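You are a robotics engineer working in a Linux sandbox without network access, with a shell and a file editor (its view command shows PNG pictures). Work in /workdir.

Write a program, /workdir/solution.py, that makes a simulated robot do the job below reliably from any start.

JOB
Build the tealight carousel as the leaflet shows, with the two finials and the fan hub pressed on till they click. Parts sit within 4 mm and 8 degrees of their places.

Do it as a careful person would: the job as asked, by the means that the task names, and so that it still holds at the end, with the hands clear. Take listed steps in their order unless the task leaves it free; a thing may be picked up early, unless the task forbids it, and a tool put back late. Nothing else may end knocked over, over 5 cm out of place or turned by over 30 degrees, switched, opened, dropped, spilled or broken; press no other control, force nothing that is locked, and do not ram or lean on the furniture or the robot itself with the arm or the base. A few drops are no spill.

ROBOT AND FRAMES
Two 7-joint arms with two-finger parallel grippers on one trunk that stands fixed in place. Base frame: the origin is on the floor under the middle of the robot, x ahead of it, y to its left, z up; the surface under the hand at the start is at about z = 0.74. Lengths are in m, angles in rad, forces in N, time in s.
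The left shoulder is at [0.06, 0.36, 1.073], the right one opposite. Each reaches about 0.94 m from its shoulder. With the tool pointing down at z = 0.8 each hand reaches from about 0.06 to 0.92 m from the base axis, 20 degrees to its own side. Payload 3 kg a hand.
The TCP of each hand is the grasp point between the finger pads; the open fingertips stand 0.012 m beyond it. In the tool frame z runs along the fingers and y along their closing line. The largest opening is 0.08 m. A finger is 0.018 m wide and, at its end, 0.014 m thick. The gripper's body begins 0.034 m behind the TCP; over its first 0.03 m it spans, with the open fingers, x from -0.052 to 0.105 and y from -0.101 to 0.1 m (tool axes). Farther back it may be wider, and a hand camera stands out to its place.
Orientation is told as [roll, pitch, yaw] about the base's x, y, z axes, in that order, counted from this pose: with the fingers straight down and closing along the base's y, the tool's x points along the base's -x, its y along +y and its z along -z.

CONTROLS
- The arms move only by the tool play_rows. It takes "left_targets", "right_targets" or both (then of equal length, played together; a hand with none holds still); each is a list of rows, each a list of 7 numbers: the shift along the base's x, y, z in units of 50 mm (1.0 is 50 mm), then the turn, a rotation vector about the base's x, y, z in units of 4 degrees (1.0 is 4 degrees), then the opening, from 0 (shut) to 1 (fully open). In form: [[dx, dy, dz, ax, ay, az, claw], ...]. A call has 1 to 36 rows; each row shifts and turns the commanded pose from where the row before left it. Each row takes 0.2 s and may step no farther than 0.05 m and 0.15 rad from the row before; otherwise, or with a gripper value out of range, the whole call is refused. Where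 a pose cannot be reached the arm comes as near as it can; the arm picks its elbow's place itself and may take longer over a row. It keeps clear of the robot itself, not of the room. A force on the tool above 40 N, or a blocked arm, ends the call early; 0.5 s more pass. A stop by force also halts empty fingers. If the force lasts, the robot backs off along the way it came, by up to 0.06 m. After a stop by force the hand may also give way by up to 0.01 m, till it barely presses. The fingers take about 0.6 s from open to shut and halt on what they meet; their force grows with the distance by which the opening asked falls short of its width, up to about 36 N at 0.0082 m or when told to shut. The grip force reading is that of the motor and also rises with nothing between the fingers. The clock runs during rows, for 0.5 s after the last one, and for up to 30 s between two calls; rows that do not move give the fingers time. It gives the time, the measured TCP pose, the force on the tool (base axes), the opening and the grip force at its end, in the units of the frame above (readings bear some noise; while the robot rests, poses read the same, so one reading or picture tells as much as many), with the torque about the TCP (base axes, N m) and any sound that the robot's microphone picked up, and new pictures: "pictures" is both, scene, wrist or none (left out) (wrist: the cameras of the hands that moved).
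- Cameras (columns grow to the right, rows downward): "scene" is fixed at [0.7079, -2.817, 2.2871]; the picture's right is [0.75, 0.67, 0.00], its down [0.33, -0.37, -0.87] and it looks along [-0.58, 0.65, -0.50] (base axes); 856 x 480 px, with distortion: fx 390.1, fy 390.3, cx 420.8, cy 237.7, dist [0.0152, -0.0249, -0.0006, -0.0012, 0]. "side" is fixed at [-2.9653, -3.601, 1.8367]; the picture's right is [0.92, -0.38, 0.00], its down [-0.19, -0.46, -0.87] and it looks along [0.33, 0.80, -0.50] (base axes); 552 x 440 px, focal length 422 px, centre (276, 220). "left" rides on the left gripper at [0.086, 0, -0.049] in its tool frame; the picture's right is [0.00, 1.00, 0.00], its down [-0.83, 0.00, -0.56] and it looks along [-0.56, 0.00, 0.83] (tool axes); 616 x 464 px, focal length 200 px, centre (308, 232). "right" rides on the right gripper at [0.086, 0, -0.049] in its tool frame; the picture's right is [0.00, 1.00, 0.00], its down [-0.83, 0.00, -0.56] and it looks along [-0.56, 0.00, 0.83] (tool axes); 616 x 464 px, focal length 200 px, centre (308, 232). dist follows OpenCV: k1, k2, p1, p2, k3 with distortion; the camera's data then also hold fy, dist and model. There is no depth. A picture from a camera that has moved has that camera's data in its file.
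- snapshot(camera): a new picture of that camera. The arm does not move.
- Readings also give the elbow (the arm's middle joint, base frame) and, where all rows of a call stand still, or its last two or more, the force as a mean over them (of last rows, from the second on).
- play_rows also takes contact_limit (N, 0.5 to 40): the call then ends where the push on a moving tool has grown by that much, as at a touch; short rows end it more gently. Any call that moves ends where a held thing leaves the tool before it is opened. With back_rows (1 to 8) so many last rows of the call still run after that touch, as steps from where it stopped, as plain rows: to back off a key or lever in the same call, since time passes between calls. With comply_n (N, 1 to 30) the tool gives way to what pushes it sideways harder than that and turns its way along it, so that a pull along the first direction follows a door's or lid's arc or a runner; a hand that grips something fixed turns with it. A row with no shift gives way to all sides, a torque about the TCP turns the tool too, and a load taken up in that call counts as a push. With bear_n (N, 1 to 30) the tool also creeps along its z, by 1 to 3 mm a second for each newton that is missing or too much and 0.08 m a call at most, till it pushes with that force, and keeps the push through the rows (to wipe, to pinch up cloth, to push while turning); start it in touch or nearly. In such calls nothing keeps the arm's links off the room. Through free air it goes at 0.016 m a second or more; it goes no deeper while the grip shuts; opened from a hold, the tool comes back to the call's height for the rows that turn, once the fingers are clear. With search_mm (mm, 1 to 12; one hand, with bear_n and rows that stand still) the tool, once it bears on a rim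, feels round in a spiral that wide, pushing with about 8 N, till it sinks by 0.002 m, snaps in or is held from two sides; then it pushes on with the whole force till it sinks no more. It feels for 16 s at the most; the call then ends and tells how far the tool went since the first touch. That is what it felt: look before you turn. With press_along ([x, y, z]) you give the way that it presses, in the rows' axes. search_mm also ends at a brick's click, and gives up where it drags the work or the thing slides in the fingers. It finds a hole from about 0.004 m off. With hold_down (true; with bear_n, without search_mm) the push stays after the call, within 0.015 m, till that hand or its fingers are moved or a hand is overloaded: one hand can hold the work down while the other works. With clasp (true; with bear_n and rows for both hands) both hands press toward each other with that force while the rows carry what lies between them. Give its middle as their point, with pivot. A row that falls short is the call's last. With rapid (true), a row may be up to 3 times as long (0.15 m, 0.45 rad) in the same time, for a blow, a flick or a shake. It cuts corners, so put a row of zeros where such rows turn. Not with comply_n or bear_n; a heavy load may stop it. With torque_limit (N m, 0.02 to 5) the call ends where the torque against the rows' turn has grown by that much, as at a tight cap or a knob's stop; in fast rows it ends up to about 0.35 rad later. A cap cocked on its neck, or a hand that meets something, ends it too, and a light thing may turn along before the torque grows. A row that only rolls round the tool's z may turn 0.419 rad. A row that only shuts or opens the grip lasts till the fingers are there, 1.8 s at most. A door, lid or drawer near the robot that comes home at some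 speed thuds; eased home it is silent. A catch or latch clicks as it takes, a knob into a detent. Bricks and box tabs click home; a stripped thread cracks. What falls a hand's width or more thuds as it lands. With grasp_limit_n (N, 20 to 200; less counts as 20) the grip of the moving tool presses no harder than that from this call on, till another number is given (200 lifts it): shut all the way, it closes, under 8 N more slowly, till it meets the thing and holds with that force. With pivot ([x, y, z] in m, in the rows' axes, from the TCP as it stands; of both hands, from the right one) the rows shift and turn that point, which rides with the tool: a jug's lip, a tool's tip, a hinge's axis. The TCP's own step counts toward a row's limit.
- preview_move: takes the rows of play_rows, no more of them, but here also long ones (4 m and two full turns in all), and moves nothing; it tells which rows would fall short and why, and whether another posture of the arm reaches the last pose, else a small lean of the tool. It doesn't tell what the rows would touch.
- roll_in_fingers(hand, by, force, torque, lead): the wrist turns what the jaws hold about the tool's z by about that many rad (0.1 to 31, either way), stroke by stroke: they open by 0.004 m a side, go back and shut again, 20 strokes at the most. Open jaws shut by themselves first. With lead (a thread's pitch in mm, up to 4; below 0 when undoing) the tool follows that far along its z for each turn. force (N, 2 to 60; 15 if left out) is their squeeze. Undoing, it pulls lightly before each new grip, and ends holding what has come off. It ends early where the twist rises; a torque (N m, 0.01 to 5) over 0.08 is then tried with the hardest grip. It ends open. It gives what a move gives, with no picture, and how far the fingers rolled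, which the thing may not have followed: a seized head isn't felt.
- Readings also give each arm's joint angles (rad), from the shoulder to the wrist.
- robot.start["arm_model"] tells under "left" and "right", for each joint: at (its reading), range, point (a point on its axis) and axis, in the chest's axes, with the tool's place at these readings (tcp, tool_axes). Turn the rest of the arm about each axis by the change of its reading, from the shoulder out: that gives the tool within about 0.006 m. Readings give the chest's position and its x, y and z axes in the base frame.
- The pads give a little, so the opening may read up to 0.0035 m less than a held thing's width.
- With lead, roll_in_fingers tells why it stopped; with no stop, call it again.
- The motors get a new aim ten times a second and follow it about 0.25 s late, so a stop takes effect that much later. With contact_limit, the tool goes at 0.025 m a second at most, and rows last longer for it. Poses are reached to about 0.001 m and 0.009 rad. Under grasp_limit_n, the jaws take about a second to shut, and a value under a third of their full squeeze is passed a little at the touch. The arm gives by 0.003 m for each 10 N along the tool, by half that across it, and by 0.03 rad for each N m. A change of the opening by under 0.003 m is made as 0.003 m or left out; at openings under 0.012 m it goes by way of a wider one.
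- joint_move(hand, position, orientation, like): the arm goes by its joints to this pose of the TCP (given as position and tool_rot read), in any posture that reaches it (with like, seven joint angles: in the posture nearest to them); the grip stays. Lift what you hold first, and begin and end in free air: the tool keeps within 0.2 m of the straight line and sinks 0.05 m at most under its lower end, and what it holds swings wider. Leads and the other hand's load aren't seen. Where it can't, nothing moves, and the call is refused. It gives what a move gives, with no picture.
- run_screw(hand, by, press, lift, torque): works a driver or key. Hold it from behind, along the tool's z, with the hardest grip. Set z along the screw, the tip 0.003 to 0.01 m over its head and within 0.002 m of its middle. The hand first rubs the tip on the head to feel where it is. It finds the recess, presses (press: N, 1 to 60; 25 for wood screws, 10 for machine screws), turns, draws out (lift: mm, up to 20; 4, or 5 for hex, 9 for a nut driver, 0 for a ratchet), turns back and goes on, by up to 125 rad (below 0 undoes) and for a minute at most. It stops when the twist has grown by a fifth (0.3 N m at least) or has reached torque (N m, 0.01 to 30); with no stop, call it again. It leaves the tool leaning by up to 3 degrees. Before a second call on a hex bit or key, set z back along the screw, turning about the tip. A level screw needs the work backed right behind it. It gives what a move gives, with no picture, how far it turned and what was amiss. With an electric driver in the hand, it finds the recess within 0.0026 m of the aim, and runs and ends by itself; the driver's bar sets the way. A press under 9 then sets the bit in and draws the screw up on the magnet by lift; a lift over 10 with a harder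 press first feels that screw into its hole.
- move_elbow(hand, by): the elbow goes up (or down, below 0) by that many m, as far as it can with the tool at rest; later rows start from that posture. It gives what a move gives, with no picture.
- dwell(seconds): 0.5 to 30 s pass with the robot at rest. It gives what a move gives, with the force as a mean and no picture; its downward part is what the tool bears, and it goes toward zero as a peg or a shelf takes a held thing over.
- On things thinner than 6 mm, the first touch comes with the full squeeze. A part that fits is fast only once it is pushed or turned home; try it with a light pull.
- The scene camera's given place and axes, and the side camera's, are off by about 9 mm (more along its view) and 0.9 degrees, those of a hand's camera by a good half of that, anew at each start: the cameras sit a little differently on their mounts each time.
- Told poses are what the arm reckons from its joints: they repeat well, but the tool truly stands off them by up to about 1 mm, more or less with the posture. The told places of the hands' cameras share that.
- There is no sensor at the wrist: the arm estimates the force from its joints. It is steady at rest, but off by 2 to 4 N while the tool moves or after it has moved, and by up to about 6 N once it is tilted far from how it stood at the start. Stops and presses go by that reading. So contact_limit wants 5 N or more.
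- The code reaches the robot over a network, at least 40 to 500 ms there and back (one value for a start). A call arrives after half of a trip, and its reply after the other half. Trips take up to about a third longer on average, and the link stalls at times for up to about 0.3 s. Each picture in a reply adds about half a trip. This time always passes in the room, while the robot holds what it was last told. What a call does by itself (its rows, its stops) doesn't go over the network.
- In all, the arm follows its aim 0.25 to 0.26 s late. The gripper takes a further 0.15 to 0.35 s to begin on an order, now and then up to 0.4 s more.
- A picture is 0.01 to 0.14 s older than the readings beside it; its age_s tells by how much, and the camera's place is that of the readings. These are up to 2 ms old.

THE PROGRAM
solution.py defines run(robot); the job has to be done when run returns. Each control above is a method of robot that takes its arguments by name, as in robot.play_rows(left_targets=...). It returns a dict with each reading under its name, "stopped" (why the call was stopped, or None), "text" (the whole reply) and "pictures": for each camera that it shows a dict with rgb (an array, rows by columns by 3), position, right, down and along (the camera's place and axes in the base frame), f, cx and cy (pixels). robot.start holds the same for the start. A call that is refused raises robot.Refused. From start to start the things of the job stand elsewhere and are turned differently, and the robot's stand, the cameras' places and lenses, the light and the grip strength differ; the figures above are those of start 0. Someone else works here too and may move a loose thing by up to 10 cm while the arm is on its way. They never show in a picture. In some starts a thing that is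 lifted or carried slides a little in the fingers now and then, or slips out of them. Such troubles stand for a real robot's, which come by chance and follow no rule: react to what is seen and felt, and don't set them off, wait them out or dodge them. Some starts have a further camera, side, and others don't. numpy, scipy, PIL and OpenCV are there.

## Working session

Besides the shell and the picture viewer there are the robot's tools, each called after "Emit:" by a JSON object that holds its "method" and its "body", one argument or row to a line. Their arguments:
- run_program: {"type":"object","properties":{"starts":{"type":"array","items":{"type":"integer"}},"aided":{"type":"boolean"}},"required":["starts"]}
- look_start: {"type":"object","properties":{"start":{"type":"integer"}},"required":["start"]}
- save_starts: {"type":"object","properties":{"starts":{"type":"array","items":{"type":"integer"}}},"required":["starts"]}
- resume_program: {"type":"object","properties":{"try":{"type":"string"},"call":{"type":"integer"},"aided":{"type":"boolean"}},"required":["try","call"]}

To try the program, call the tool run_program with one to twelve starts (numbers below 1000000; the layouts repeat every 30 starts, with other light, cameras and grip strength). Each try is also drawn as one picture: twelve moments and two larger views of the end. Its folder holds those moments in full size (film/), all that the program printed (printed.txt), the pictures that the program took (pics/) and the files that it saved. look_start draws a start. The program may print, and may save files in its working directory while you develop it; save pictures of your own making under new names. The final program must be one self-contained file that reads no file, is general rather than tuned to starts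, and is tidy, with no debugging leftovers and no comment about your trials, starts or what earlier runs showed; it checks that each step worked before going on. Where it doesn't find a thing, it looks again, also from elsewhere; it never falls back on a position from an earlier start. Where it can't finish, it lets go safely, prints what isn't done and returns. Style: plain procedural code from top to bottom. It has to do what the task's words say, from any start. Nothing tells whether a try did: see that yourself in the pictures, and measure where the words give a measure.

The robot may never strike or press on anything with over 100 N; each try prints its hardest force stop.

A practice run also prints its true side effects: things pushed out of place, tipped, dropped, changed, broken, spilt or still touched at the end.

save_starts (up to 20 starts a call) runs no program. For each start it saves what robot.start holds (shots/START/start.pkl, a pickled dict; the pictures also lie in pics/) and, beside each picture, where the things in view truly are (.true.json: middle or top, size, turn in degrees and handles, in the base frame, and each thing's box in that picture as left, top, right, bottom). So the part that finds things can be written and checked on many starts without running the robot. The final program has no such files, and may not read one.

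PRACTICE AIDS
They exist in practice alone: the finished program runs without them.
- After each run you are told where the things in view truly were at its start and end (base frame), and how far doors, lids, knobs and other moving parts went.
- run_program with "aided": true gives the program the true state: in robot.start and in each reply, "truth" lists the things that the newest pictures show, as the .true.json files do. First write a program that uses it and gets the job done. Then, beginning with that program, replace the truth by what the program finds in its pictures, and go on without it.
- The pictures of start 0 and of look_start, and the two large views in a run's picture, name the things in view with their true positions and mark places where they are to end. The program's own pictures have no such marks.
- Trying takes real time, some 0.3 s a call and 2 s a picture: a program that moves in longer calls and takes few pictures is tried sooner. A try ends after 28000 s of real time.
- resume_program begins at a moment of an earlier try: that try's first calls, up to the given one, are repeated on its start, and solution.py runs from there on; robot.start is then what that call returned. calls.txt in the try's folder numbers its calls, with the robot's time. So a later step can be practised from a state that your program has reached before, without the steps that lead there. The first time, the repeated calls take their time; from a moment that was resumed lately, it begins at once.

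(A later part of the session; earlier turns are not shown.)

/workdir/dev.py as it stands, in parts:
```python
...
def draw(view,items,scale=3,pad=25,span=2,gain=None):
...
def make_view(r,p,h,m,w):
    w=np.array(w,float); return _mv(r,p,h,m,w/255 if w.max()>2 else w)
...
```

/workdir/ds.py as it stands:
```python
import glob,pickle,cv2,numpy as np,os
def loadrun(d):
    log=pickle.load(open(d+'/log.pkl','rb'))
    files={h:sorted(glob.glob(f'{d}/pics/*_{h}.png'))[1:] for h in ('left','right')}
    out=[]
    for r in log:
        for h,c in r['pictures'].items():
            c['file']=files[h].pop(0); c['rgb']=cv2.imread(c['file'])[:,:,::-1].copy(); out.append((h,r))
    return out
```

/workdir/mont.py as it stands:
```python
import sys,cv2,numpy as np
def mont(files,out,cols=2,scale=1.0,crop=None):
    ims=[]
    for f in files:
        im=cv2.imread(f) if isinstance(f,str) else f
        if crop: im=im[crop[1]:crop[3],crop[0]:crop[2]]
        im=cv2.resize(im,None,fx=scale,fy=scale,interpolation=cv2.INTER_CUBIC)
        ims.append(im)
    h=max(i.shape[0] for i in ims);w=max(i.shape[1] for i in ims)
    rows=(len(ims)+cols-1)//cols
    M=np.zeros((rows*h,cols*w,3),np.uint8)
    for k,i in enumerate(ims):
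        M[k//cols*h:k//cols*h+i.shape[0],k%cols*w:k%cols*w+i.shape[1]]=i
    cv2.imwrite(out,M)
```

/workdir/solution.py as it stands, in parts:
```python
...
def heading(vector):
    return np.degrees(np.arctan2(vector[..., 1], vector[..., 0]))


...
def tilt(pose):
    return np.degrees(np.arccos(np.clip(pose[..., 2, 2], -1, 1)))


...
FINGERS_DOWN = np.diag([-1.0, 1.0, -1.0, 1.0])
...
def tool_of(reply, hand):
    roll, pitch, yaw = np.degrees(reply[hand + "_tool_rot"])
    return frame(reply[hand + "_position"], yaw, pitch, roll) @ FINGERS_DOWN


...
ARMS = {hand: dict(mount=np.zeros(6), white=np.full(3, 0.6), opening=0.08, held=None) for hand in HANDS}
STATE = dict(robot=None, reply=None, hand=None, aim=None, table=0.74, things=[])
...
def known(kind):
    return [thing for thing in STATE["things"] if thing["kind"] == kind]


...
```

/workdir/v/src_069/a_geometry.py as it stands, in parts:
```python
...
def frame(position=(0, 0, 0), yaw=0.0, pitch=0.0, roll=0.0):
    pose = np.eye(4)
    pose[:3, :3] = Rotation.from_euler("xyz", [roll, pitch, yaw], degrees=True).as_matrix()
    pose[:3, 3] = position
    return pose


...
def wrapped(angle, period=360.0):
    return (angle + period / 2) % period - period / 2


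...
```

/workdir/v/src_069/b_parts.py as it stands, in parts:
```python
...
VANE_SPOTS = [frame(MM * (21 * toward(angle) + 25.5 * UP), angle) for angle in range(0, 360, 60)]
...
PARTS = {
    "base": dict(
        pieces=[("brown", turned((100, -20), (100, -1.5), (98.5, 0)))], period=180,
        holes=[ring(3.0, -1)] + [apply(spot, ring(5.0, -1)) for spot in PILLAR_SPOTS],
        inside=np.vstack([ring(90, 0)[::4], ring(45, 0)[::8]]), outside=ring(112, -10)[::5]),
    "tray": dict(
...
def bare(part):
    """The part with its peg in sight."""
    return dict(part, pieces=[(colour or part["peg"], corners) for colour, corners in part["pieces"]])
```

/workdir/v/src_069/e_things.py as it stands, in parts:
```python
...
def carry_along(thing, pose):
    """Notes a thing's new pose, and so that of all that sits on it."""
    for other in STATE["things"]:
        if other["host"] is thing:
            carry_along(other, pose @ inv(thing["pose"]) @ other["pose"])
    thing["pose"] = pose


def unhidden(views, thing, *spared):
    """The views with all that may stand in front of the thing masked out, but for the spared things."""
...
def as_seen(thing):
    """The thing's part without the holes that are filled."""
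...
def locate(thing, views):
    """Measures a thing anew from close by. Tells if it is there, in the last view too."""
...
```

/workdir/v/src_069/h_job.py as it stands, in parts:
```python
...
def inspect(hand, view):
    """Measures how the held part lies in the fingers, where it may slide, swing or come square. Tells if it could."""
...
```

```bash
cd /workdir && cat > t65.py <<'EOF'
from dev import *
import json, copy
from PIL import Image
run='070_start253'
st=pickle.load(open(f'runs/{run}/state.pkl','rb')); log=pickle.load(open(f'runs/{run}/log.pkl','rb'))
r=[r for r in log if 'left' in r['pictures']][-1]; p=r['pictures']['left']
cam=np.eye(4); cam[:3,:3]=Rotation.from_matrix(np.c_[p['right'],p['down'],p['along']]).as_matrix(); cam[:3,3]=p['position']
rel=inv(cam)@tool_of(r,'left')
arms=st['arms']
def load(n,opening=0.009):
    j=json.load(open(f'runs/069_start253/pics/{n}_left.json')); j['rgb']=np.array(Image.open(f'runs/069_start253/pics/{n}_left.png').convert('RGB'))
    c=np.eye(4); c[:3,:3]=Rotation.from_matrix(np.c_[j['right'],j['down'],j['along']]).as_matrix(); c[:3,3]=j['position']
    t=c@rel
    rot=Rotation.from_matrix((t@inv(FINGERS_DOWN))[:3,:3]).as_euler('xyz')
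    return make_view({'left_position':t[:3,3],'left_tool_rot':rot,'left_width':opening},j,'left',arms['left']['mount'],arms['left']['white'])
print([(s['tag'],s['call'],s['kind']) for s in st['shots'][-8:]])
shot=[s for s in st['shots'] if s['kind']=='hub'][-1]
things,ar=copy.deepcopy(shot['state'])
STATE['things']=things; ARMS.update(ar)
hub=known('hub')[0]
print(hub['pose'][:3,3],heading(hub['pose'][:,0]),tilt(hub['pose']))
for v in known('vane'): print(bool(v['host']),v['pose'][:3,3]*1000,heading(v['pose'][:,0]))
print(ARMS['left']['held']['hold'])
EOF
python3 t65.py; grep -n "SWAYS =" -B1 -A3 solution.py; sed -n 905,916p solution.py; tail -45 runs/070_start253/notes.txt | cut -c1-220
```

```text
[('locate', 611, 'hub'), ('locate', 616, 'vane'), ('locate', 626, 'vane'), ('inspect', 640, 'vane'), ('locate', 640, 'hub'), ('inspect', 643, 'vane'), ('locate', 643, 'hub'), ('locate', 648, 'vane')]
[ 0.48 -0.    0.88] 25.075058173489197 0.744934231742045
True [486.24  17.49 907.18] 85.0715157993439
True [467.22   8.59 907.37] 145.07134254721245
True [503.46   5.47 906.92] 25.07505817348919
True [465.42 -12.33 907.31] -154.92494182651083
True [501.65 -15.45 906.85] -34.928657452787526
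False [483.04 -24.61 923.68] -95.07034099416312
[[-1.   -0.01 -0.01  0.02]
 [-0.01  1.   -0.    0.  ]
 [ 0.01 -0.   -1.    0.01]
 [ 0.    0.    0.    1.  ]]
848-# How far a part may lean in its hole or on its pin.
849:SWAYS = {"vane": 6, "pillar": 2.5, "turntable": 2.5, "hub": 2.5}
850-
851-
852-def known(kind):
        if 0 < sunk < 0.005 and tilt(pose) < 7 and pose[2, 3] > tray["pose"][2, 3] - 0.005:
            thing["pose"] = raised(pose, sunk)


def carry_along(thing, pose):
    """Notes a thing's new pose, and so that of all that sits on it."""
    for other in STATE["things"]:
        if other["host"] is thing:
            carry_along(other, pose @ inv(thing["pose"]) @ other["pose"])
    thing["pose"] = pose


   shown 202 0.9
CHECKPOINT 616 vane real 625
choose vane roll 0 2.36 left [0.373, 0.305, 0.788, 87.783, 2.826, -1.038] [0.48, -0.039, 0.922, -94.606, -0.377, 0.046] tilt 0
  #617 m l 0 {'hand': 'left', 'by': 0.2} t=970.1 [0.5127, -0.0232, 0.9529] [1.2, 0.0, 145.6] F [0.2, 1.8, -0.5] w 0.0221 0.1  {'left hand out of reach, approached as far as the arm can': 'row 1'} [0.209, 0.2819, 1.3531] 
  #621 p l 36  t=978.4 [0.3768, 0.3264, 0.9673] [-1.0, 2.5, 49.1] F [-1.3, 2.8, -1.3] w 0.0221 0.0    
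  #622 p l 13  t=981.5 [0.3551, 0.3793, 0.8437] [-1.1, 3.0, 87.5] F [-1.9, 0.8, -0.4] w 0.0221 0.0    
  #623 p l 2  t=982.5 [0.355, 0.3793, 0.8441] [-1.1, 3.0, 87.5] F [-1.8, 0.6, -0.2] w 0.0221 0.1    PIC139
  #625 p l 7  t=984.5 [0.3741, 0.3051, 0.8285] [-1.0, 2.8, 87.6] F [-0.5, 0.5, -0.7] w 0.0221 0.1    
  #626 p l 2  t=985.5 [0.3738, 0.3056, 0.8283] [-1.1, 2.8, 87.7] F [-0.6, 0.3, -1.3] w 0.0221 0.1    PIC140
locate vane 2 0.97 [-0.2, -1.3, -1.2, 1.0, 1.1, -0.2] [0.3728, 0.2893, 0.7726] tilt 1.9
   shown 279 0.97
   shown 93 0.96
  #628 p l 5  t=987.2 [0.3737, 0.3039, 0.8173] [0.2, 1.6, 87.7] F [0.6, 1.5, -0.7] w 0.0221 0.0    
  #629 p l 7 {'contact_limit': 7} t=989.2 [0.374, 0.3045, 0.7869] [0.1, 1.8, 87.7] F [0.6, 0.3, -1.6] w 0.0221 0.1    
  #630 p l 2  t=990.7 [0.3741, 0.3043, 0.787] [0.1, 1.8, 87.7] F [1.2, 0.1, -1.4] w 0.0092 33.3    
  #631 p l 5  t=992.3 [0.3735, 0.3044, 0.8048] [0.1, 1.8, 87.6] F [-0.5, 0.1, -0.8] w 0.0092 32.8    
  #633 p l 36  t=1000.3 [0.5509, -0.0841, 0.9675] [0.4, -0.2, -94.4] F [-1.0, 1.5, 1.3] w 0.0092 33.2    
  #634 p l 2  t=1001.2 [0.5509, -0.084, 0.9676] [0.4, -0.2, -94.3] F [-0.6, 1.6, 1.2] w 0.0092 33.1    PIC141
  #636 p l 9  t=1003.8 [0.4021, -0.0728, 0.9771] [0.0, -0.2, -94.6] F [-1.5, 0.7, -0.2] w 0.0092 33.0    
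  #637 p l 2  t=1004.7 [0.4023, -0.0729, 0.9771] [0.0, -0.2, -94.6] F [-1.5, 0.6, -0.1] w 0.0092 32.6    PIC142
  #639 p l 7  t=1006.8 [0.4797, -0.0396, 0.9632] [0.1, -0.2, -94.7] F [-2.1, 0.2, -1.2] w 0.0092 32.7    
  #640 p l 2  t=1007.7 [0.4799, -0.0393, 0.9625] [0.0, -0.2, -94.6] F [-1.4, 0.4, -1.2] w 0.0092 32.8    PIC143
inspect vane 0.89 [0.3, 0.4, -0.7, 0.0, 0.8, 0.3]
   spin 0.91 0.0
locate hub 3 0.74 [1.1, 0.8, -0.0, 0.6, 0.7, -0.3] [0.4841, -0.0033, 0.8816] tilt 0.7
   shown 299 0.75
   shown 93 0.77
  #642 p l 6  t=1009.9 [0.4814, -0.0393, 0.9378] [-0.5, -0.7, -94.6] F [-0.4, 1.0, -0.6] w 0.0092 32.7    
  #643 p l 2  t=1010.9 [0.4814, -0.0394, 0.938] [-0.5, -0.7, -94.6] F [-0.6, 0.8, -0.7] w 0.0092 33.0    PIC144
inspect vane 0.8 [0.0, 0.2, 0.1, -0.1, 0.0, 0.2]
   spin 0.93 0.0
locate hub 4 0.79 [-0.0, 0.0, 0.0, -0.6, 0.4, -0.1] [0.4841, -0.0033, 0.8816] tilt 1.1
   shown 378 0.79
   shown 80 0.78
  #644 p l 2  t=1012.1 [0.4813, -0.0386, 0.9346] [-1.4, -1.5, -94.6] F [-1.7, 0.3, -0.6] w 0.0092 33.2    
over [0.0, 0.1, 12.8, -0.2, 0.3, -0.1]
  #645 p l 18 {'bear_n': 10, 'press_along': [0, 0, -1]} t=1016.2 [0.4816, -0.0399, 0.9218] [-1.0, -1.4, -94.8] F [-1.9, -0.1, 9.9] w 0.0092 32.9    
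inserted vane [0.3461, -1.2024, 0.0441]
  #646 p l 2  t=1018.1 [0.4815, -0.0399, 0.9219] [-1.0, -1.3, -94.8] F [-2.4, 2.1, -1.0] w 0.0221 0.0    
  #647 p l 6  t=1019.8 [0.481, -0.0382, 0.9514] [-1.5, -1.4, -94.7] F [-1.0, 0.4, -1.0] w 0.0221 0.0    
  #648 p l 2  t=1020.8 [0.481, -0.0384, 0.9512] [-1.5, -1.4, -94.8] F [-1.2, 0.3, -1.2] w 0.0221 0.1    PIC145
   shown 92 0.29
locate vane 1 0.98 [-1.4, -2.4, 0.1, 3.3, -1.1, -0.2] [0.4813, -0.0265, 0.9074] tilt 3.0
   shown 88 0.98
  #650 p l 26  t=1026.8 [0.3298, 0.5501, 1.0496] [0.2, 0.1, 0.1] F [-0.7, -0.7, -0.1] w 0.0221 0.1    
```

```bash
cd /workdir && cat >> t65.py <<'EOF'
VERBOSE=False
carry_along(hub, frame([0.4841,-0.0050,hub['pose'][2,3]],29.0))
held=ARMS['left']['held']; hold0=held['hold'].copy()
spot=min(VANE_SPOTS,key=lambda s:abs(wrapped(heading((hub['pose']@s)[:,0])+91)))
tiles=[]
def show(p): return (p[:3,3]*1000).round(1), Rotation.from_matrix(p[:3,:3]).as_euler('xyz',degrees=True).round(1)
for seq in ([689,692,695,699],[718,722,725,728],[748,751,754,757],[812,815,818,821],[840,844,847,850]):
    views=[load(n) for n in seq]
    if seq[0]==812: held['hold']=hold0.copy()
    for k in (3,4):
        ok=inspect('left',views[k-1]) if False else None
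        STATE['reply']={'left_width':0.0092}
        ok=inspect('left',views[k-1]); there=locate(hub,views[:k])
        place=hub['pose']@spot
        tab=views[k-1]['tool']@held['hold']
        print(seq[k-1],ok,there,'hub',*show(hub['pose']),'slot',*show(place),'tab',*show(tab))
    vs=unhidden(views,hub)
    tiles+= [cv2.resize(draw(v,[(as_seen(hub),hub['pose'])]+([(bare(PARTS['vane']),v['tool']@held['hold'])] if 0 else []),scale=470,pad=8,gain=1.3),(470,400)) for v in vs]
cv2.imwrite('v/r.png',np.vstack([np.hstack(tiles[i:i+4]) for i in (0,8,16)]))
EOF
python3 t65.py | tail -10
```

```text
locate hub 3 0.8 [-0.7, -0.1, 0.1, 0.4, 0.0, -0.7] [0.4838, -0.0054, 0.8816] tilt 1.9
   shown 292 0.79
   shown 88 0.8
847 True True hub [483.8  -5.4 881.6] [ 0.8  1.7 27.5] slot [483.7 -26.4 907.1] [ -1.9  -0.1 -92.5] tab [483.6 -25.2 948.1] [ -1.7  -1.3 -91.1]
inspect vane 0.83 [-0.1, -0.0, 0.1, -0.0, -0.0, -0.0]
   spin 0.82 0.0
locate hub 4 0.75 [-0.1, 0.0, -0.0, -0.4, 0.1, 0.2] [0.4837, -0.0054, 0.8815] tilt 2.1
   shown 375 0.75
   shown 84 0.75
850 True True hub [483.7  -5.4 881.5] [ 0.5  2.  27.7] slot [483.7 -26.2 907.2] [ -2.   -0.6 -92.3] tab [484.1 -26.3 924.4] [ -1.5   0.5 -92.4]
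```

View /workdir/v/r.png

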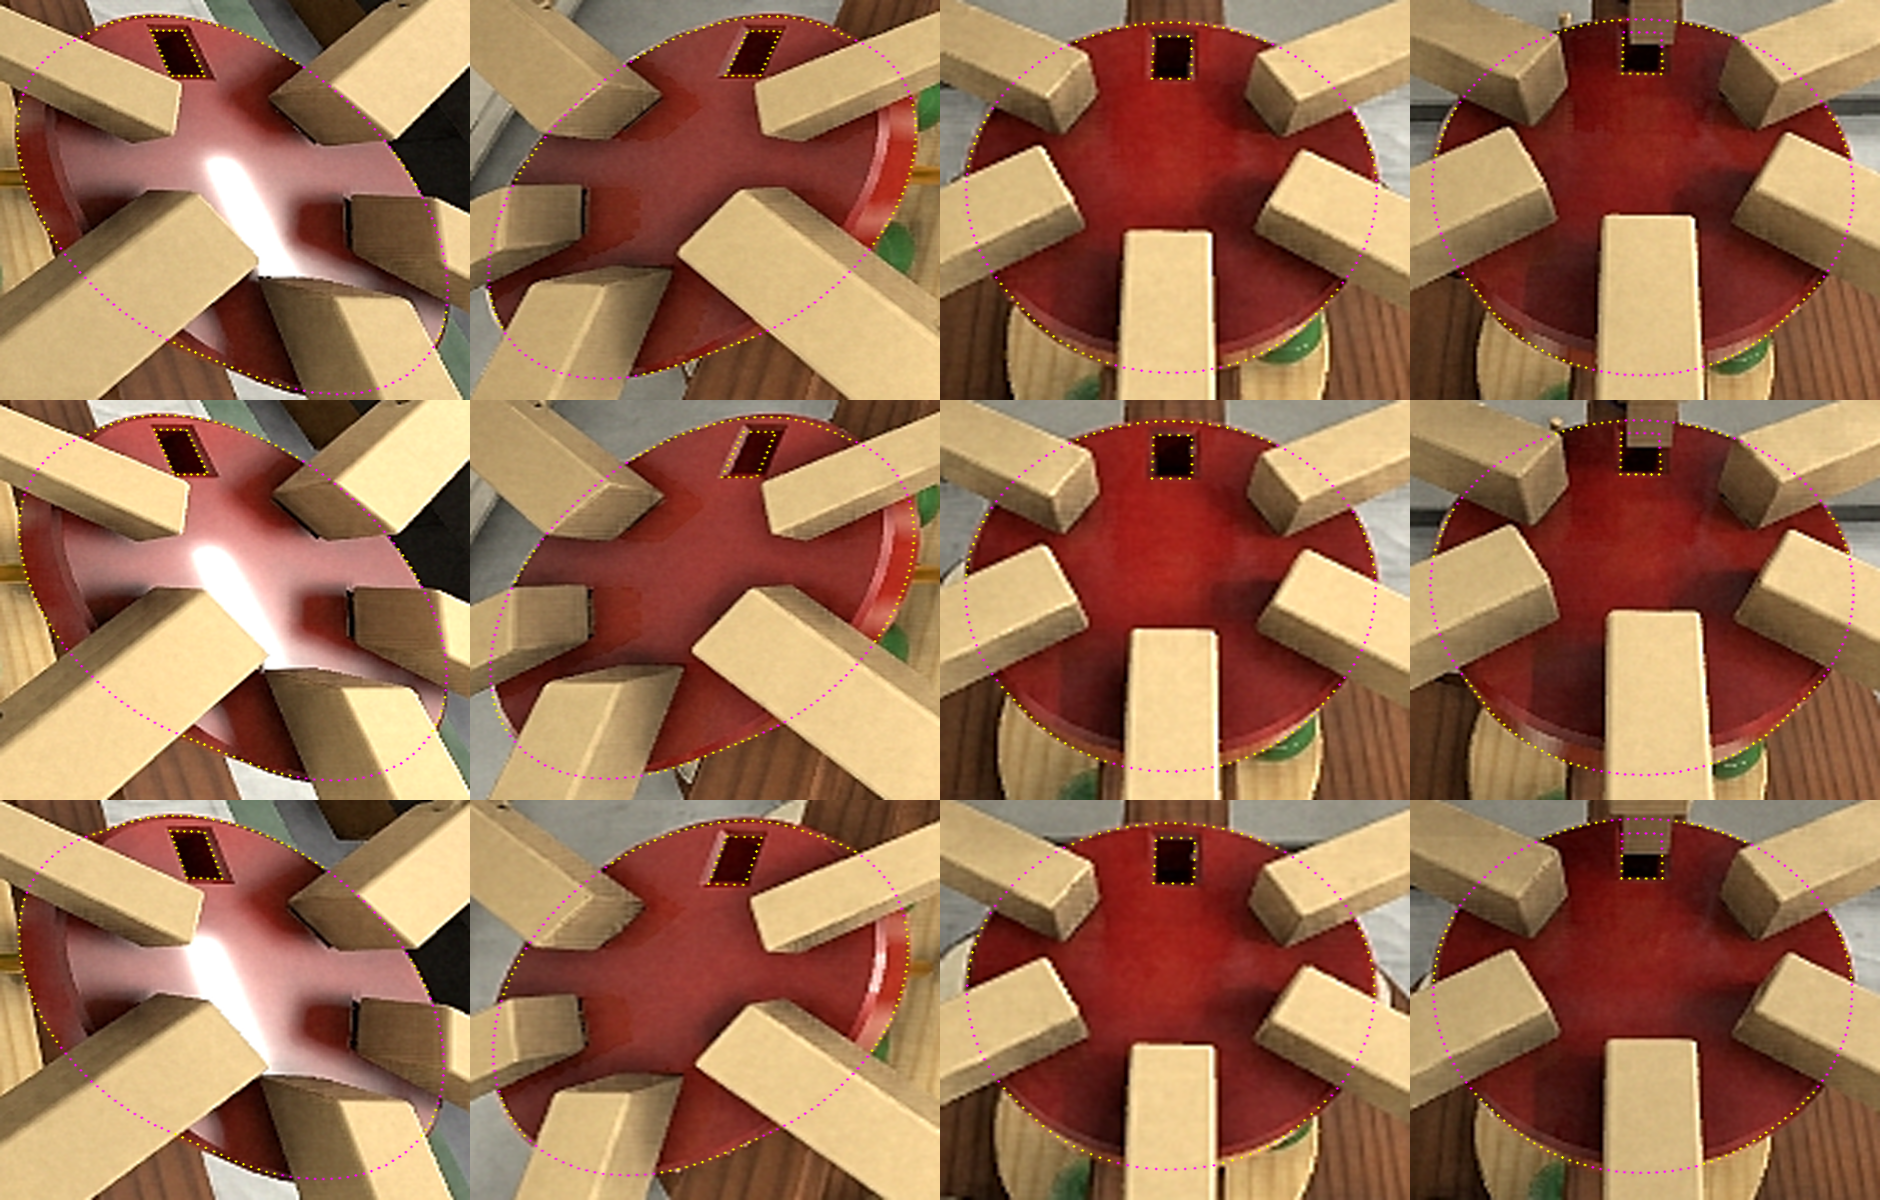

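```bash
cd /workdir && python3 t65.py | grep "^[0-9][0-9][0-9] \|^inspect"; sed -n 640,648p runs/069_start253/calls.txt | tr '\n' ';'; echo; sed -n 668,676p runs/069_start253/calls.txt | tr '\n' ';'; echo; sed -n 695,705p runs/069_start253/calls.txt | tr '\n' ';'; echo;  sed -n 755,795p runs/069_start253/calls.txt | tr '\n' ';'; python3 - <<'EOF'
import pickle
st=pickle.load(open('/workdir/runs/070_start253/state.pkl','rb'))
print(st['arms']['left']['mount'])
EOF
grep -n "^def play" -A62 solution.py
```

```text
inspect vane 0.83 [-0.6, -0.0, 1.6, 0.1, -2.2, 0.1]
695 True True hub [484.6  -5.4 881.4] [ 0.7  1.4 26.3] slot [484.  -26.4 906.9] [ -1.6  -0.1 -93.7] tab [483.  -26.9 946.3] [  0.1  -1.8 -92.8]
inspect vane 0.9 [-0.1, 0.1, 0.1, 0.1, -0.1, -0.0]
699 True True hub [484.6  -5.4 881.4] [ 0.2  1.4 27. ] slot [484.1 -26.1 907.1] [ -1.3  -0.6 -93. ] tab [483.7 -25.9 924.6] [ -1.7  -0.2 -93.6]
inspect vane 0.84 [0.1, -0.0, 0.1, -0.2, 0.2, -0.1]
725 True True hub [483.3  -5.7 881.6] [ 0.9  1.3 26.7] slot [482.8 -26.7 907. ] [ -1.6   0.1 -93.3] tab [483.  -26.2 947.8] [ -1.2  -0.7 -93.2]
inspect vane 0.88 [-0.0, 0.1, -0.1, 0.1, 0.1, 0.0]
728 True True hub [483.3  -5.7 881.6] [ 0.5  1.4 27. ] slot [482.8 -26.5 907.2] [ -1.4  -0.3 -93. ] tab [482.4 -26.2 924.4] [ -1.8  -0.2 -93.2]
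inspect vane 0.82 [-0.0, -0.0, 0.3, -0.2, -0.0, -0.0]
754 True True hub [484.6  -5.6 881.8] [ 0.6  2.4 26.7] slot [484.4 -26.3 907.5] [ -2.4  -0.6 -93.3] tab [483.  -26.  947.5] [ -1.6  -0.6 -92.9]
inspect vane 0.87 [0.1, 0.1, -0.5, 0.2, 0.3, 0.0]
757 True True hub [484.5  -5.6 881.9] [ 0.3  2.6 27.1] slot [484.6 -26.2 907.7] [ -2.4  -1.  -92.8] tab [484.6 -25.4 925.4] [ -2.5  -0.3 -93.8]
inspect vane 0.86 [-2.3, -0.0, 3.6, 0.1, -8.2, 0.2]
818 True True hub [484.4  -5.4 881.4] [ 0.6  2.  28. ] slot [484.6 -26.2 907.1] [ -2.1  -0.5 -92. ] tab [485.4 -27.4 945.8] [ -2.5  -3.4 -93.4]
inspect vane 0.85 [-0.1, 0.1, -0.1, 0.6, -0.1, -0.3]
821 True True hub [484.5  -5.4 881.5] [ 0.5  1.9 28.2] slot [484.6 -26.1 907.2] [ -1.9  -0.6 -91.8] tab [484.7 -25.7 924.8] [ -2.1  -1.5 -91.7]
inspect vane 0.88 [-0.0, 0.1, 0.1, -0.3, 0.1, -0.0]
847 True True hub [483.8  -5.4 881.6] [ 0.8  1.7 27.5] slot [483.7 -26.4 907.1] [ -1.9  -0.1 -92.5] tab [483.6 -25.2 948.1] [ -1.7  -1.3 -91.1]
inspect vane 0.83 [-0.1, -0.0, 0.1, -0.0, -0.0, -0.0]
850 True True hub [483.7  -5.4 881.5] [ 0.5  2.  27.7] slot [483.7 -26.2 907.2] [ -2.   -0.6 -92.3] tab [484.1 -26.3 924.4] [ -1.5   0.5 -92.4]
640 989.5 s preview_move;641 991.3 s play_rows;642 992.3 s play_rows;643 993.5 s play_rows;644 997.7 s play_rows;645 1014.4 s play_rows;646 1016.4 s play_rows;647 1016.7 s preview_move;648 1021.5 s play_rows;
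668 1051.0 s preview_move;669 1052.7 s play_rows;670 1053.7 s play_rows;671 1054.9 s play_rows;672 1059.1 s play_rows;673 1075.8 s play_rows;674 1077.8 s play_rows;675 1078.1 s preview_move;676 1082.9 s play_rows;
695 1112.5 s play_rows;696 1112.9 s preview_move;697 1114.6 s play_rows;698 1115.6 s play_rows;699 1116.8 s play_rows;700 1121.0 s play_rows;701 1137.7 s play_rows;702 1139.7 s play_rows;703 1140.0 s preview_move;704 1144.7 s play_rows;705 1145.7 s play_rows;
755 1229.0 s preview_move;756 1230.9 s play_rows;757 1231.9 s play_rows;758 1232.2 s preview_move;759 1234.0 s play_rows;760 1234.9 s play_rows;761 1236.1 s play_rows;762 1240.3 s play_rows;763 1257.0 s play_rows;764 1259.0 s play_rows;765 1259.3 s preview_move;766 1264.5 s play_rows;767 1265.6 s play_rows;768 1265.8 s preview_move;769 1269.6 s play_rows;770 1270.6 s play_rows;771 1270.8 s preview_move;772 1274.6 s play_rows;773 1275.6 s play_rows;774 1275.8 s preview_move;775 1279.6 s play_rows;776 1280.5 s play_rows;777 1281.0 s preview_move;778 1286.2 s play_rows;779 1287.1 s play_rows;780 1287.3 s preview_move;781 1289.9 s play_rows;782 1290.8 s play_rows;783 1291.0 s preview_move;784 1293.1 s play_rows;785 1294.1 s play_rows;786 1294.4 s preview_move;787 1296.2 s play_rows;788 1297.1 s play_rows;789 1298.3 s play_rows;790 1302.5 s play_rows;791 1304.3 s play_rows;792 1306.0 s play_rows;793 1307.0 s play_rows;794 1307.3 s preview_move;795 1313.0 s play_rows;[-0.00625375  0.00354046  0.01137815  0.0362659  -0.28368453 -0.62729857]
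598:def play(hand, poses, pictures="none", **options):
599-    """Moves the tool through the poses, one a row unless they lie too far apart. Gives the last reply."""
600-    while True:
601-        poses = [each for start, end in zip([aim_of(hand)] + poses, poses)
602-                 for each in between(hand, start, end, 0.048, 8.4)]
603-        part, poses = poses[:36], poses[36:]
604-        reply = STATE["robot"].play_rows(**{hand + "_targets": rows_along(hand, part)}, **options,
605-                                         pictures="none" if poses else pictures)
606-        aim, tool = part[-1], tool_of(reply, hand)
607-        if reply["stopped"]:
608-            line = np.vstack([np.linspace(start[:3, 3], end[:3, 3], 20)
609-                              for start, end in zip([aim_of(hand)] + part, part)])
610-            nearest = np.argmin(norm(line - tool[:3, 3], axis=1))
611-            aim = shifted(part[nearest // 20], line[nearest] - part[nearest // 20][:3, 3])
612-        error = step_between(aim, tool)
613-        aim = nudged(aim, error * (1 if norm(error[:3]) > 1.3 * MM or norm(error[3:]) > 0.7 else 0.3))
614-        STATE.update(reply=reply, hand=hand, aim=aim)
615-        if not poses or reply["stopped"] or norm(step_between(part[-1], tool)[:3]) > 0.01:
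616-            return reply
617-
618-
619-def move(hand, *goals, stride=0.04, still=0, **options):
620-    """Moves the tool in straight lines through the goals."""
621-    poses = [aim_of(hand)]
622-    for goal in goals:
623-        poses += between(hand, poses[-1], goal, stride)
624-    return play(hand, poses[1:] + poses[-1:] * still, **options)
625-
626-
627-def grip(hand, opening):
628-    """Sets the fingers' opening and gives the one they reach."""
629-    ARMS[hand]["opening"] = opening
630-    return play(hand, [aim_of(hand)] * 2)[hand + "_width"]
631-
632-
633-def view_here(hand):
634-    """Lets the hand come to rest and takes a view."""
635-    reply = play(hand, [aim_of(hand)] * 2, pictures="wrist")
636-    return make_view(reply, reply["pictures"][hand], hand, ARMS[hand]["mount"], ARMS[hand]["white"])
637-
638-
639-# ---------------------------------------------------------------- keeping clear
640-
641-FAR = 0.03
642-UPPER_ARM, FOREARM = 0.327, 0.393
643-FOLDED, STRETCHED, BENT_BACK, MOST_LEAN = 0.19, 0.71, -10, 76
644-PARKED = {hand: frame([0.33, side * 0.55, 1.05]) @ FINGERS_DOWN for hand, side in zip(HANDS, (1, -1))}
645-PALM = [block((-23, 23), (-102, 102), (-33, -50)), block((-33, 33), (-102, 102), (-50, -100)),
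646-        block((-53, 0), (-17, 17), (-39, -76)), block((68, 106), (-15, 15), (-33, -70)),
647-        np.vstack([block((70, 90), (-7, 7), [-60]), block((20, 45), (-7, 7), [-115])]),
648-        turned((46, -100), (60, -170), (60, -280))]
649-
650-
651-def solid(pieces):
652-    """Convex pieces as their face planes and as points along their edges, for measuring gaps."""
653-    hulls = [ConvexHull(corners) for corners in pieces]
654-    points = np.vstack(pieces + [
655-        np.linspace(hull.points[hull.simplices], hull.points[np.roll(hull.simplices, 1, axis=1)], 40).reshape(-1, 3)
656-        for hull in hulls])
657-    points = points[np.unique(np.round(points / 0.004), axis=0, return_index=True)[1]]
658-    return dict(points=points, planes=[np.unique(hull.equations.round(6), axis=0) for hull in hulls],
659-                low=points.min(axis=0) - FAR, high=points.max(axis=0) + FAR, radius=norm(points, axis=1).max())
660-
```

```bash
cd /workdir && cat > t66.py <<'EOF'
import glob, json, os, sys
import numpy as np
from PIL import Image, ImageDraw
rows=[tuple(map(int,a.split(':'))) for a in sys.argv[1:]]
cols=10; w=196; h=w*464//616
items=[]
for s,a,b in rows:
    fs=sorted(glob.glob(f'runs/069_start{s}/pics/*.png'),key=lambda f:int(os.path.basename(f).split('_')[0]))[a:b]
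    items+=[(s,f) for f in fs]; items+=[None]*(-len(items)%cols)
sheet=Image.new('RGB',(w*cols,h*(len(items)//cols)))
for i,it in enumerate(items):
    if it is None: continue
    s,f=it
    im=Image.open(f).convert('RGB').resize((w,h),Image.LANCZOS); ImageDraw.Draw(im).text((3,3),f'{s} '+os.path.basename(f)[:-4],fill=(255,255,0))
    sheet.paste(im,(w*(i%cols),h*(i//cols)))
sheet.save('v/r.png')
EOF
python3 t66.py 248:143:163 249:91:111 250:91:111 245:34:74
```

```text
(no output)
```

View /workdir/v/r.png

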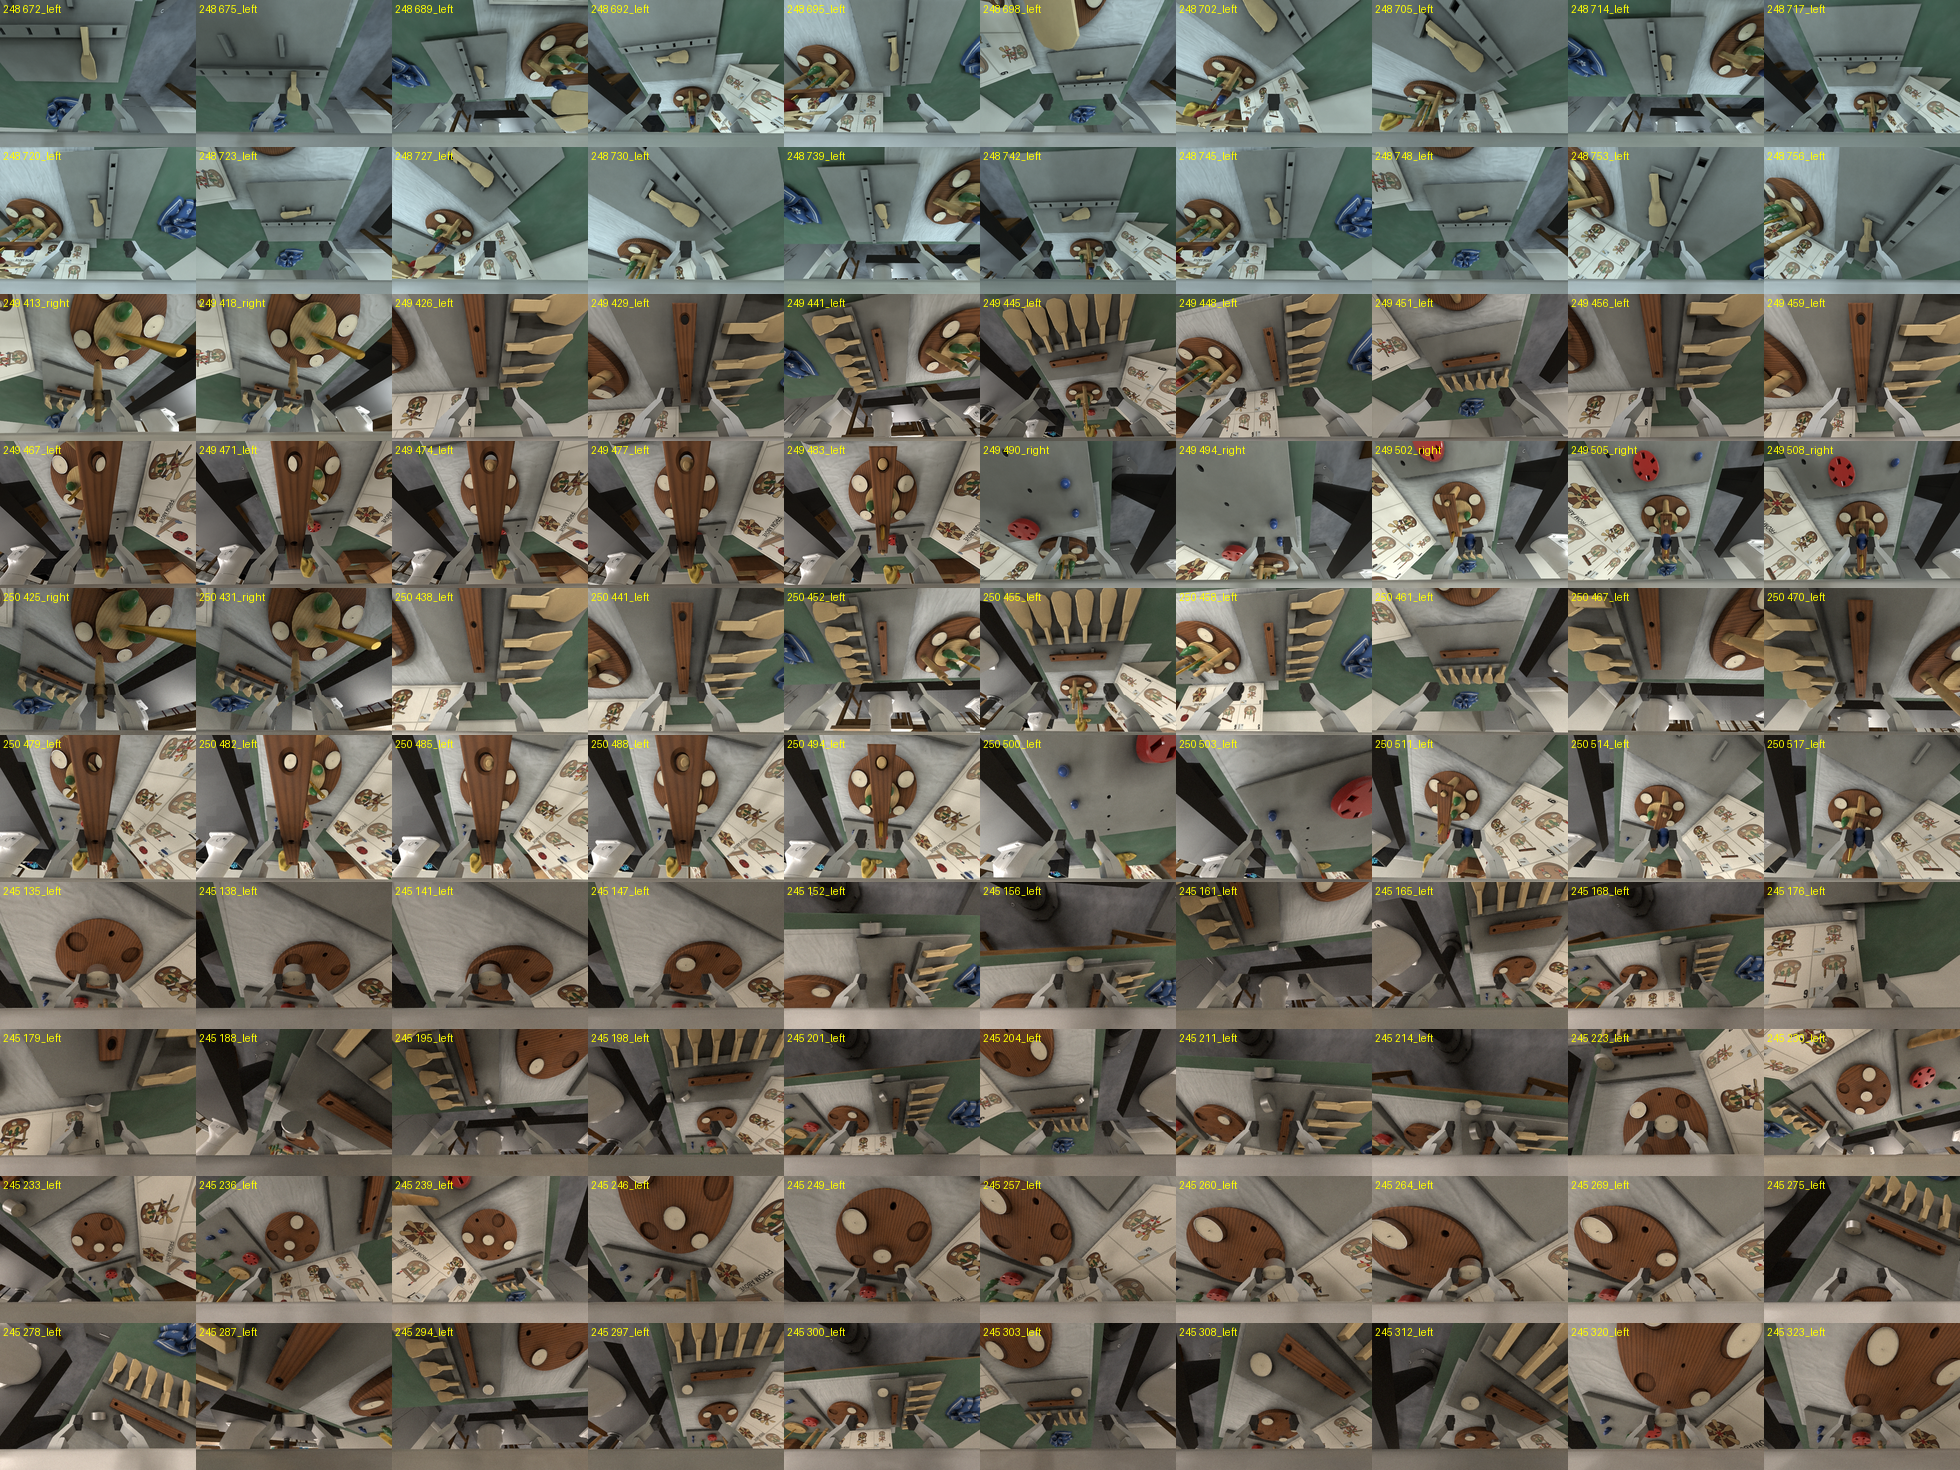

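```bash
cd /workdir && python3 t66.py 256:39:69 255:28:48 252:54:64 246:43:53 247:43:53 251:43:53 249:43:53 250:43:53
```

```text
(no output)
```

View /workdir/v/r.png

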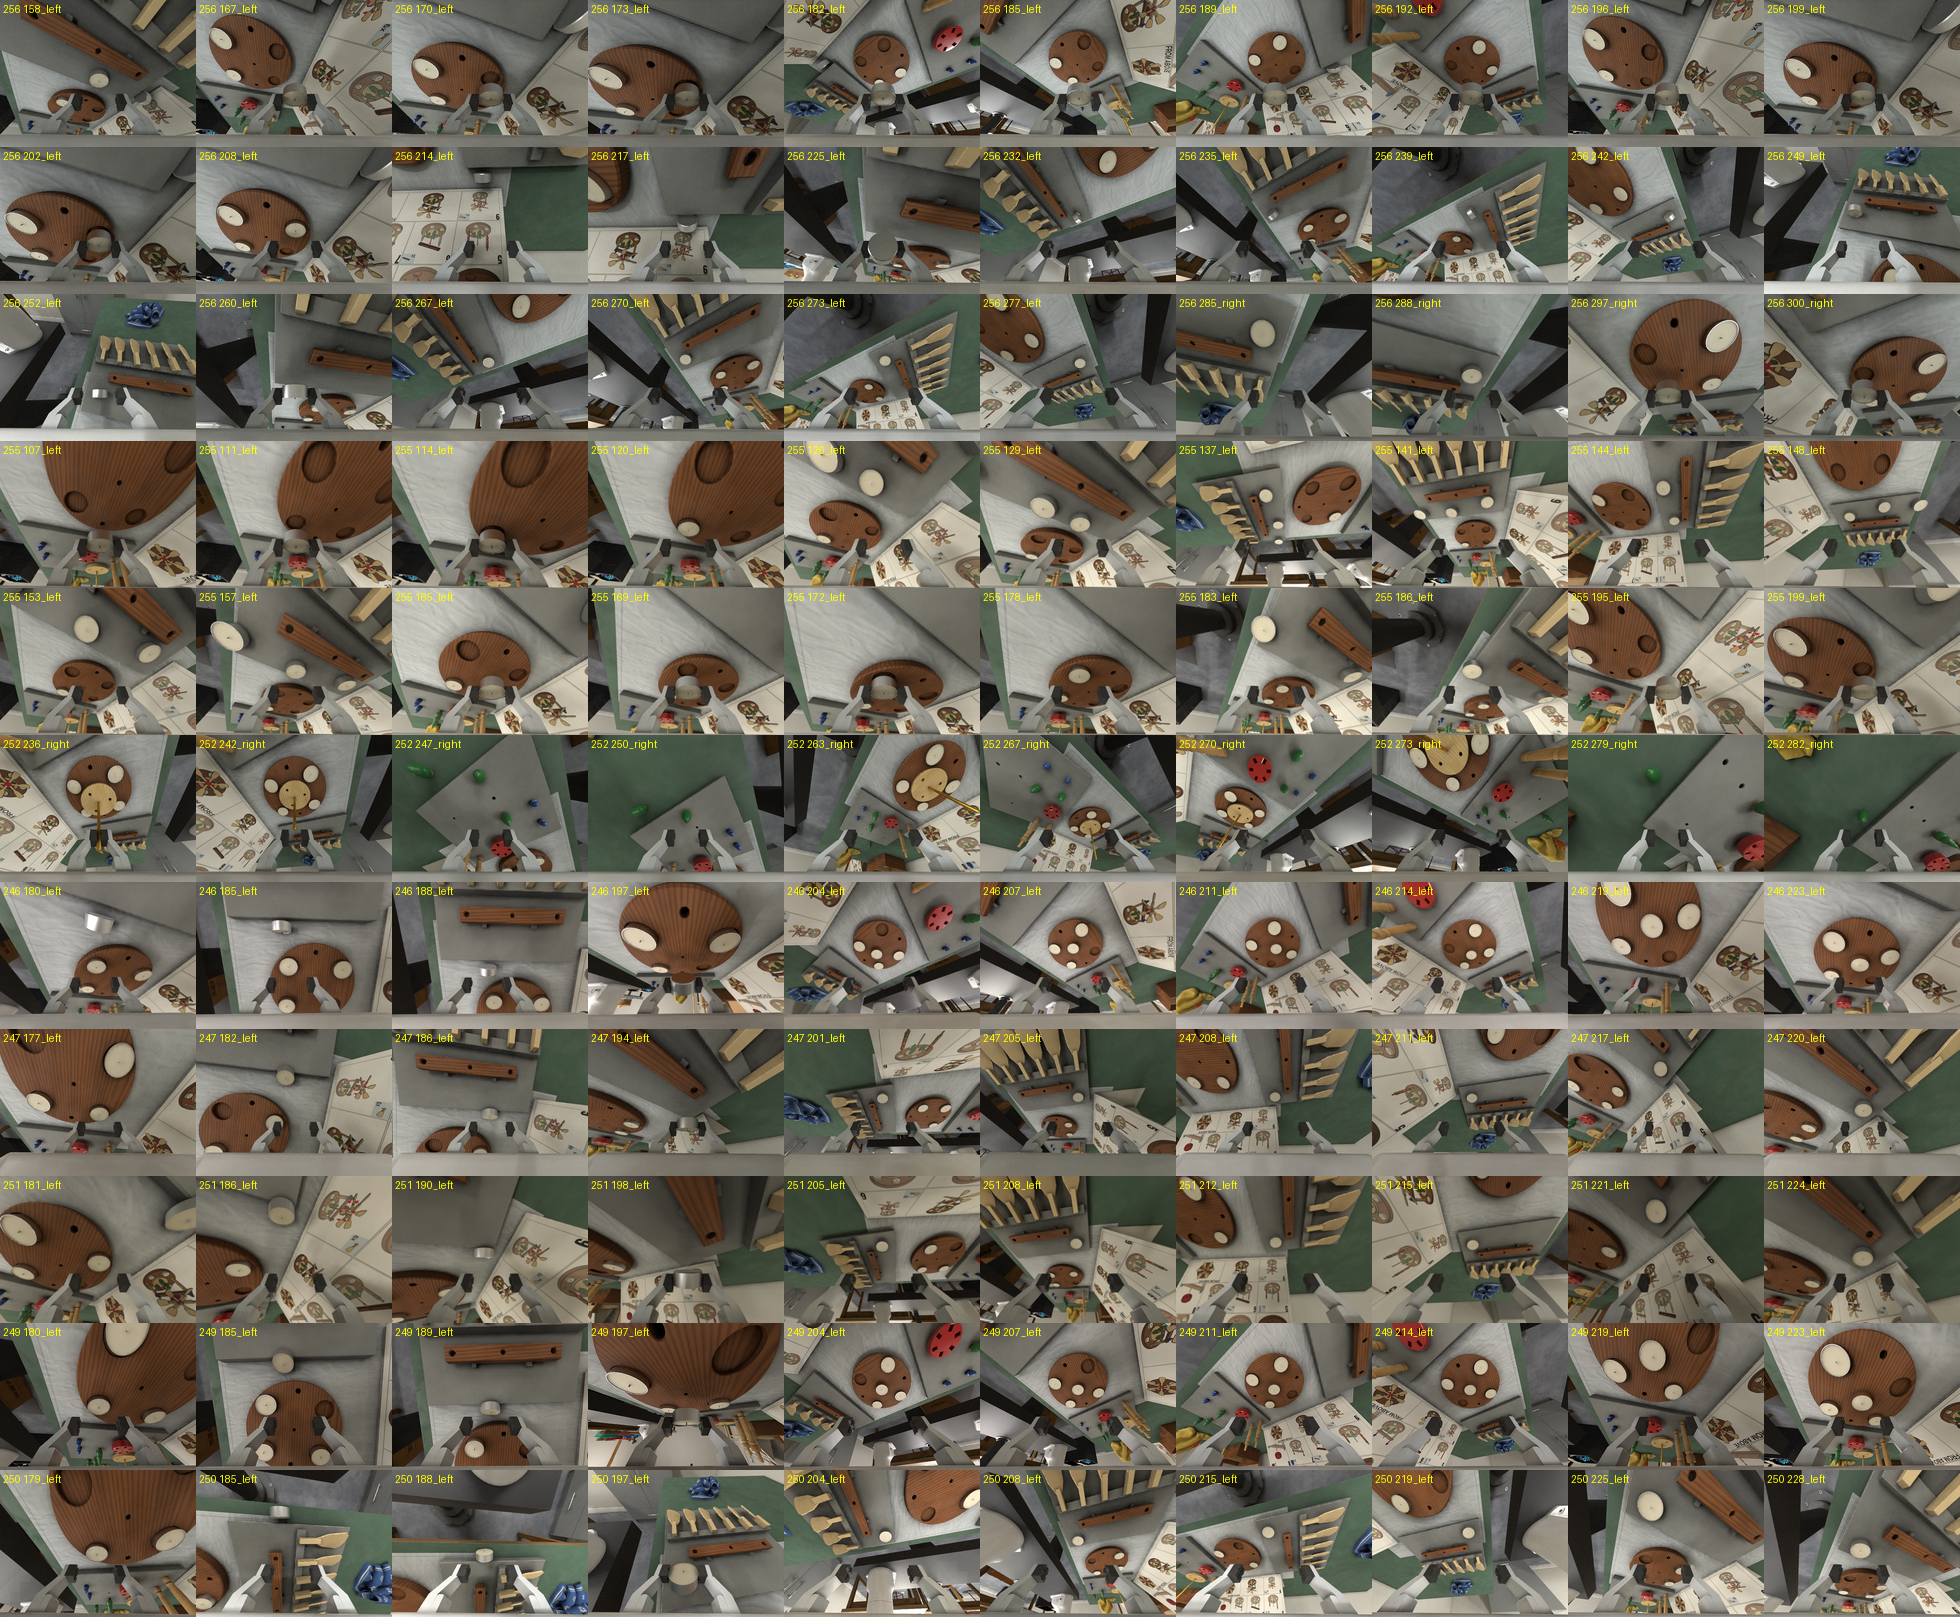

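```bash
cd /workdir
cmp solution.py v/solution_069.py && echo same
```

```text
same
```

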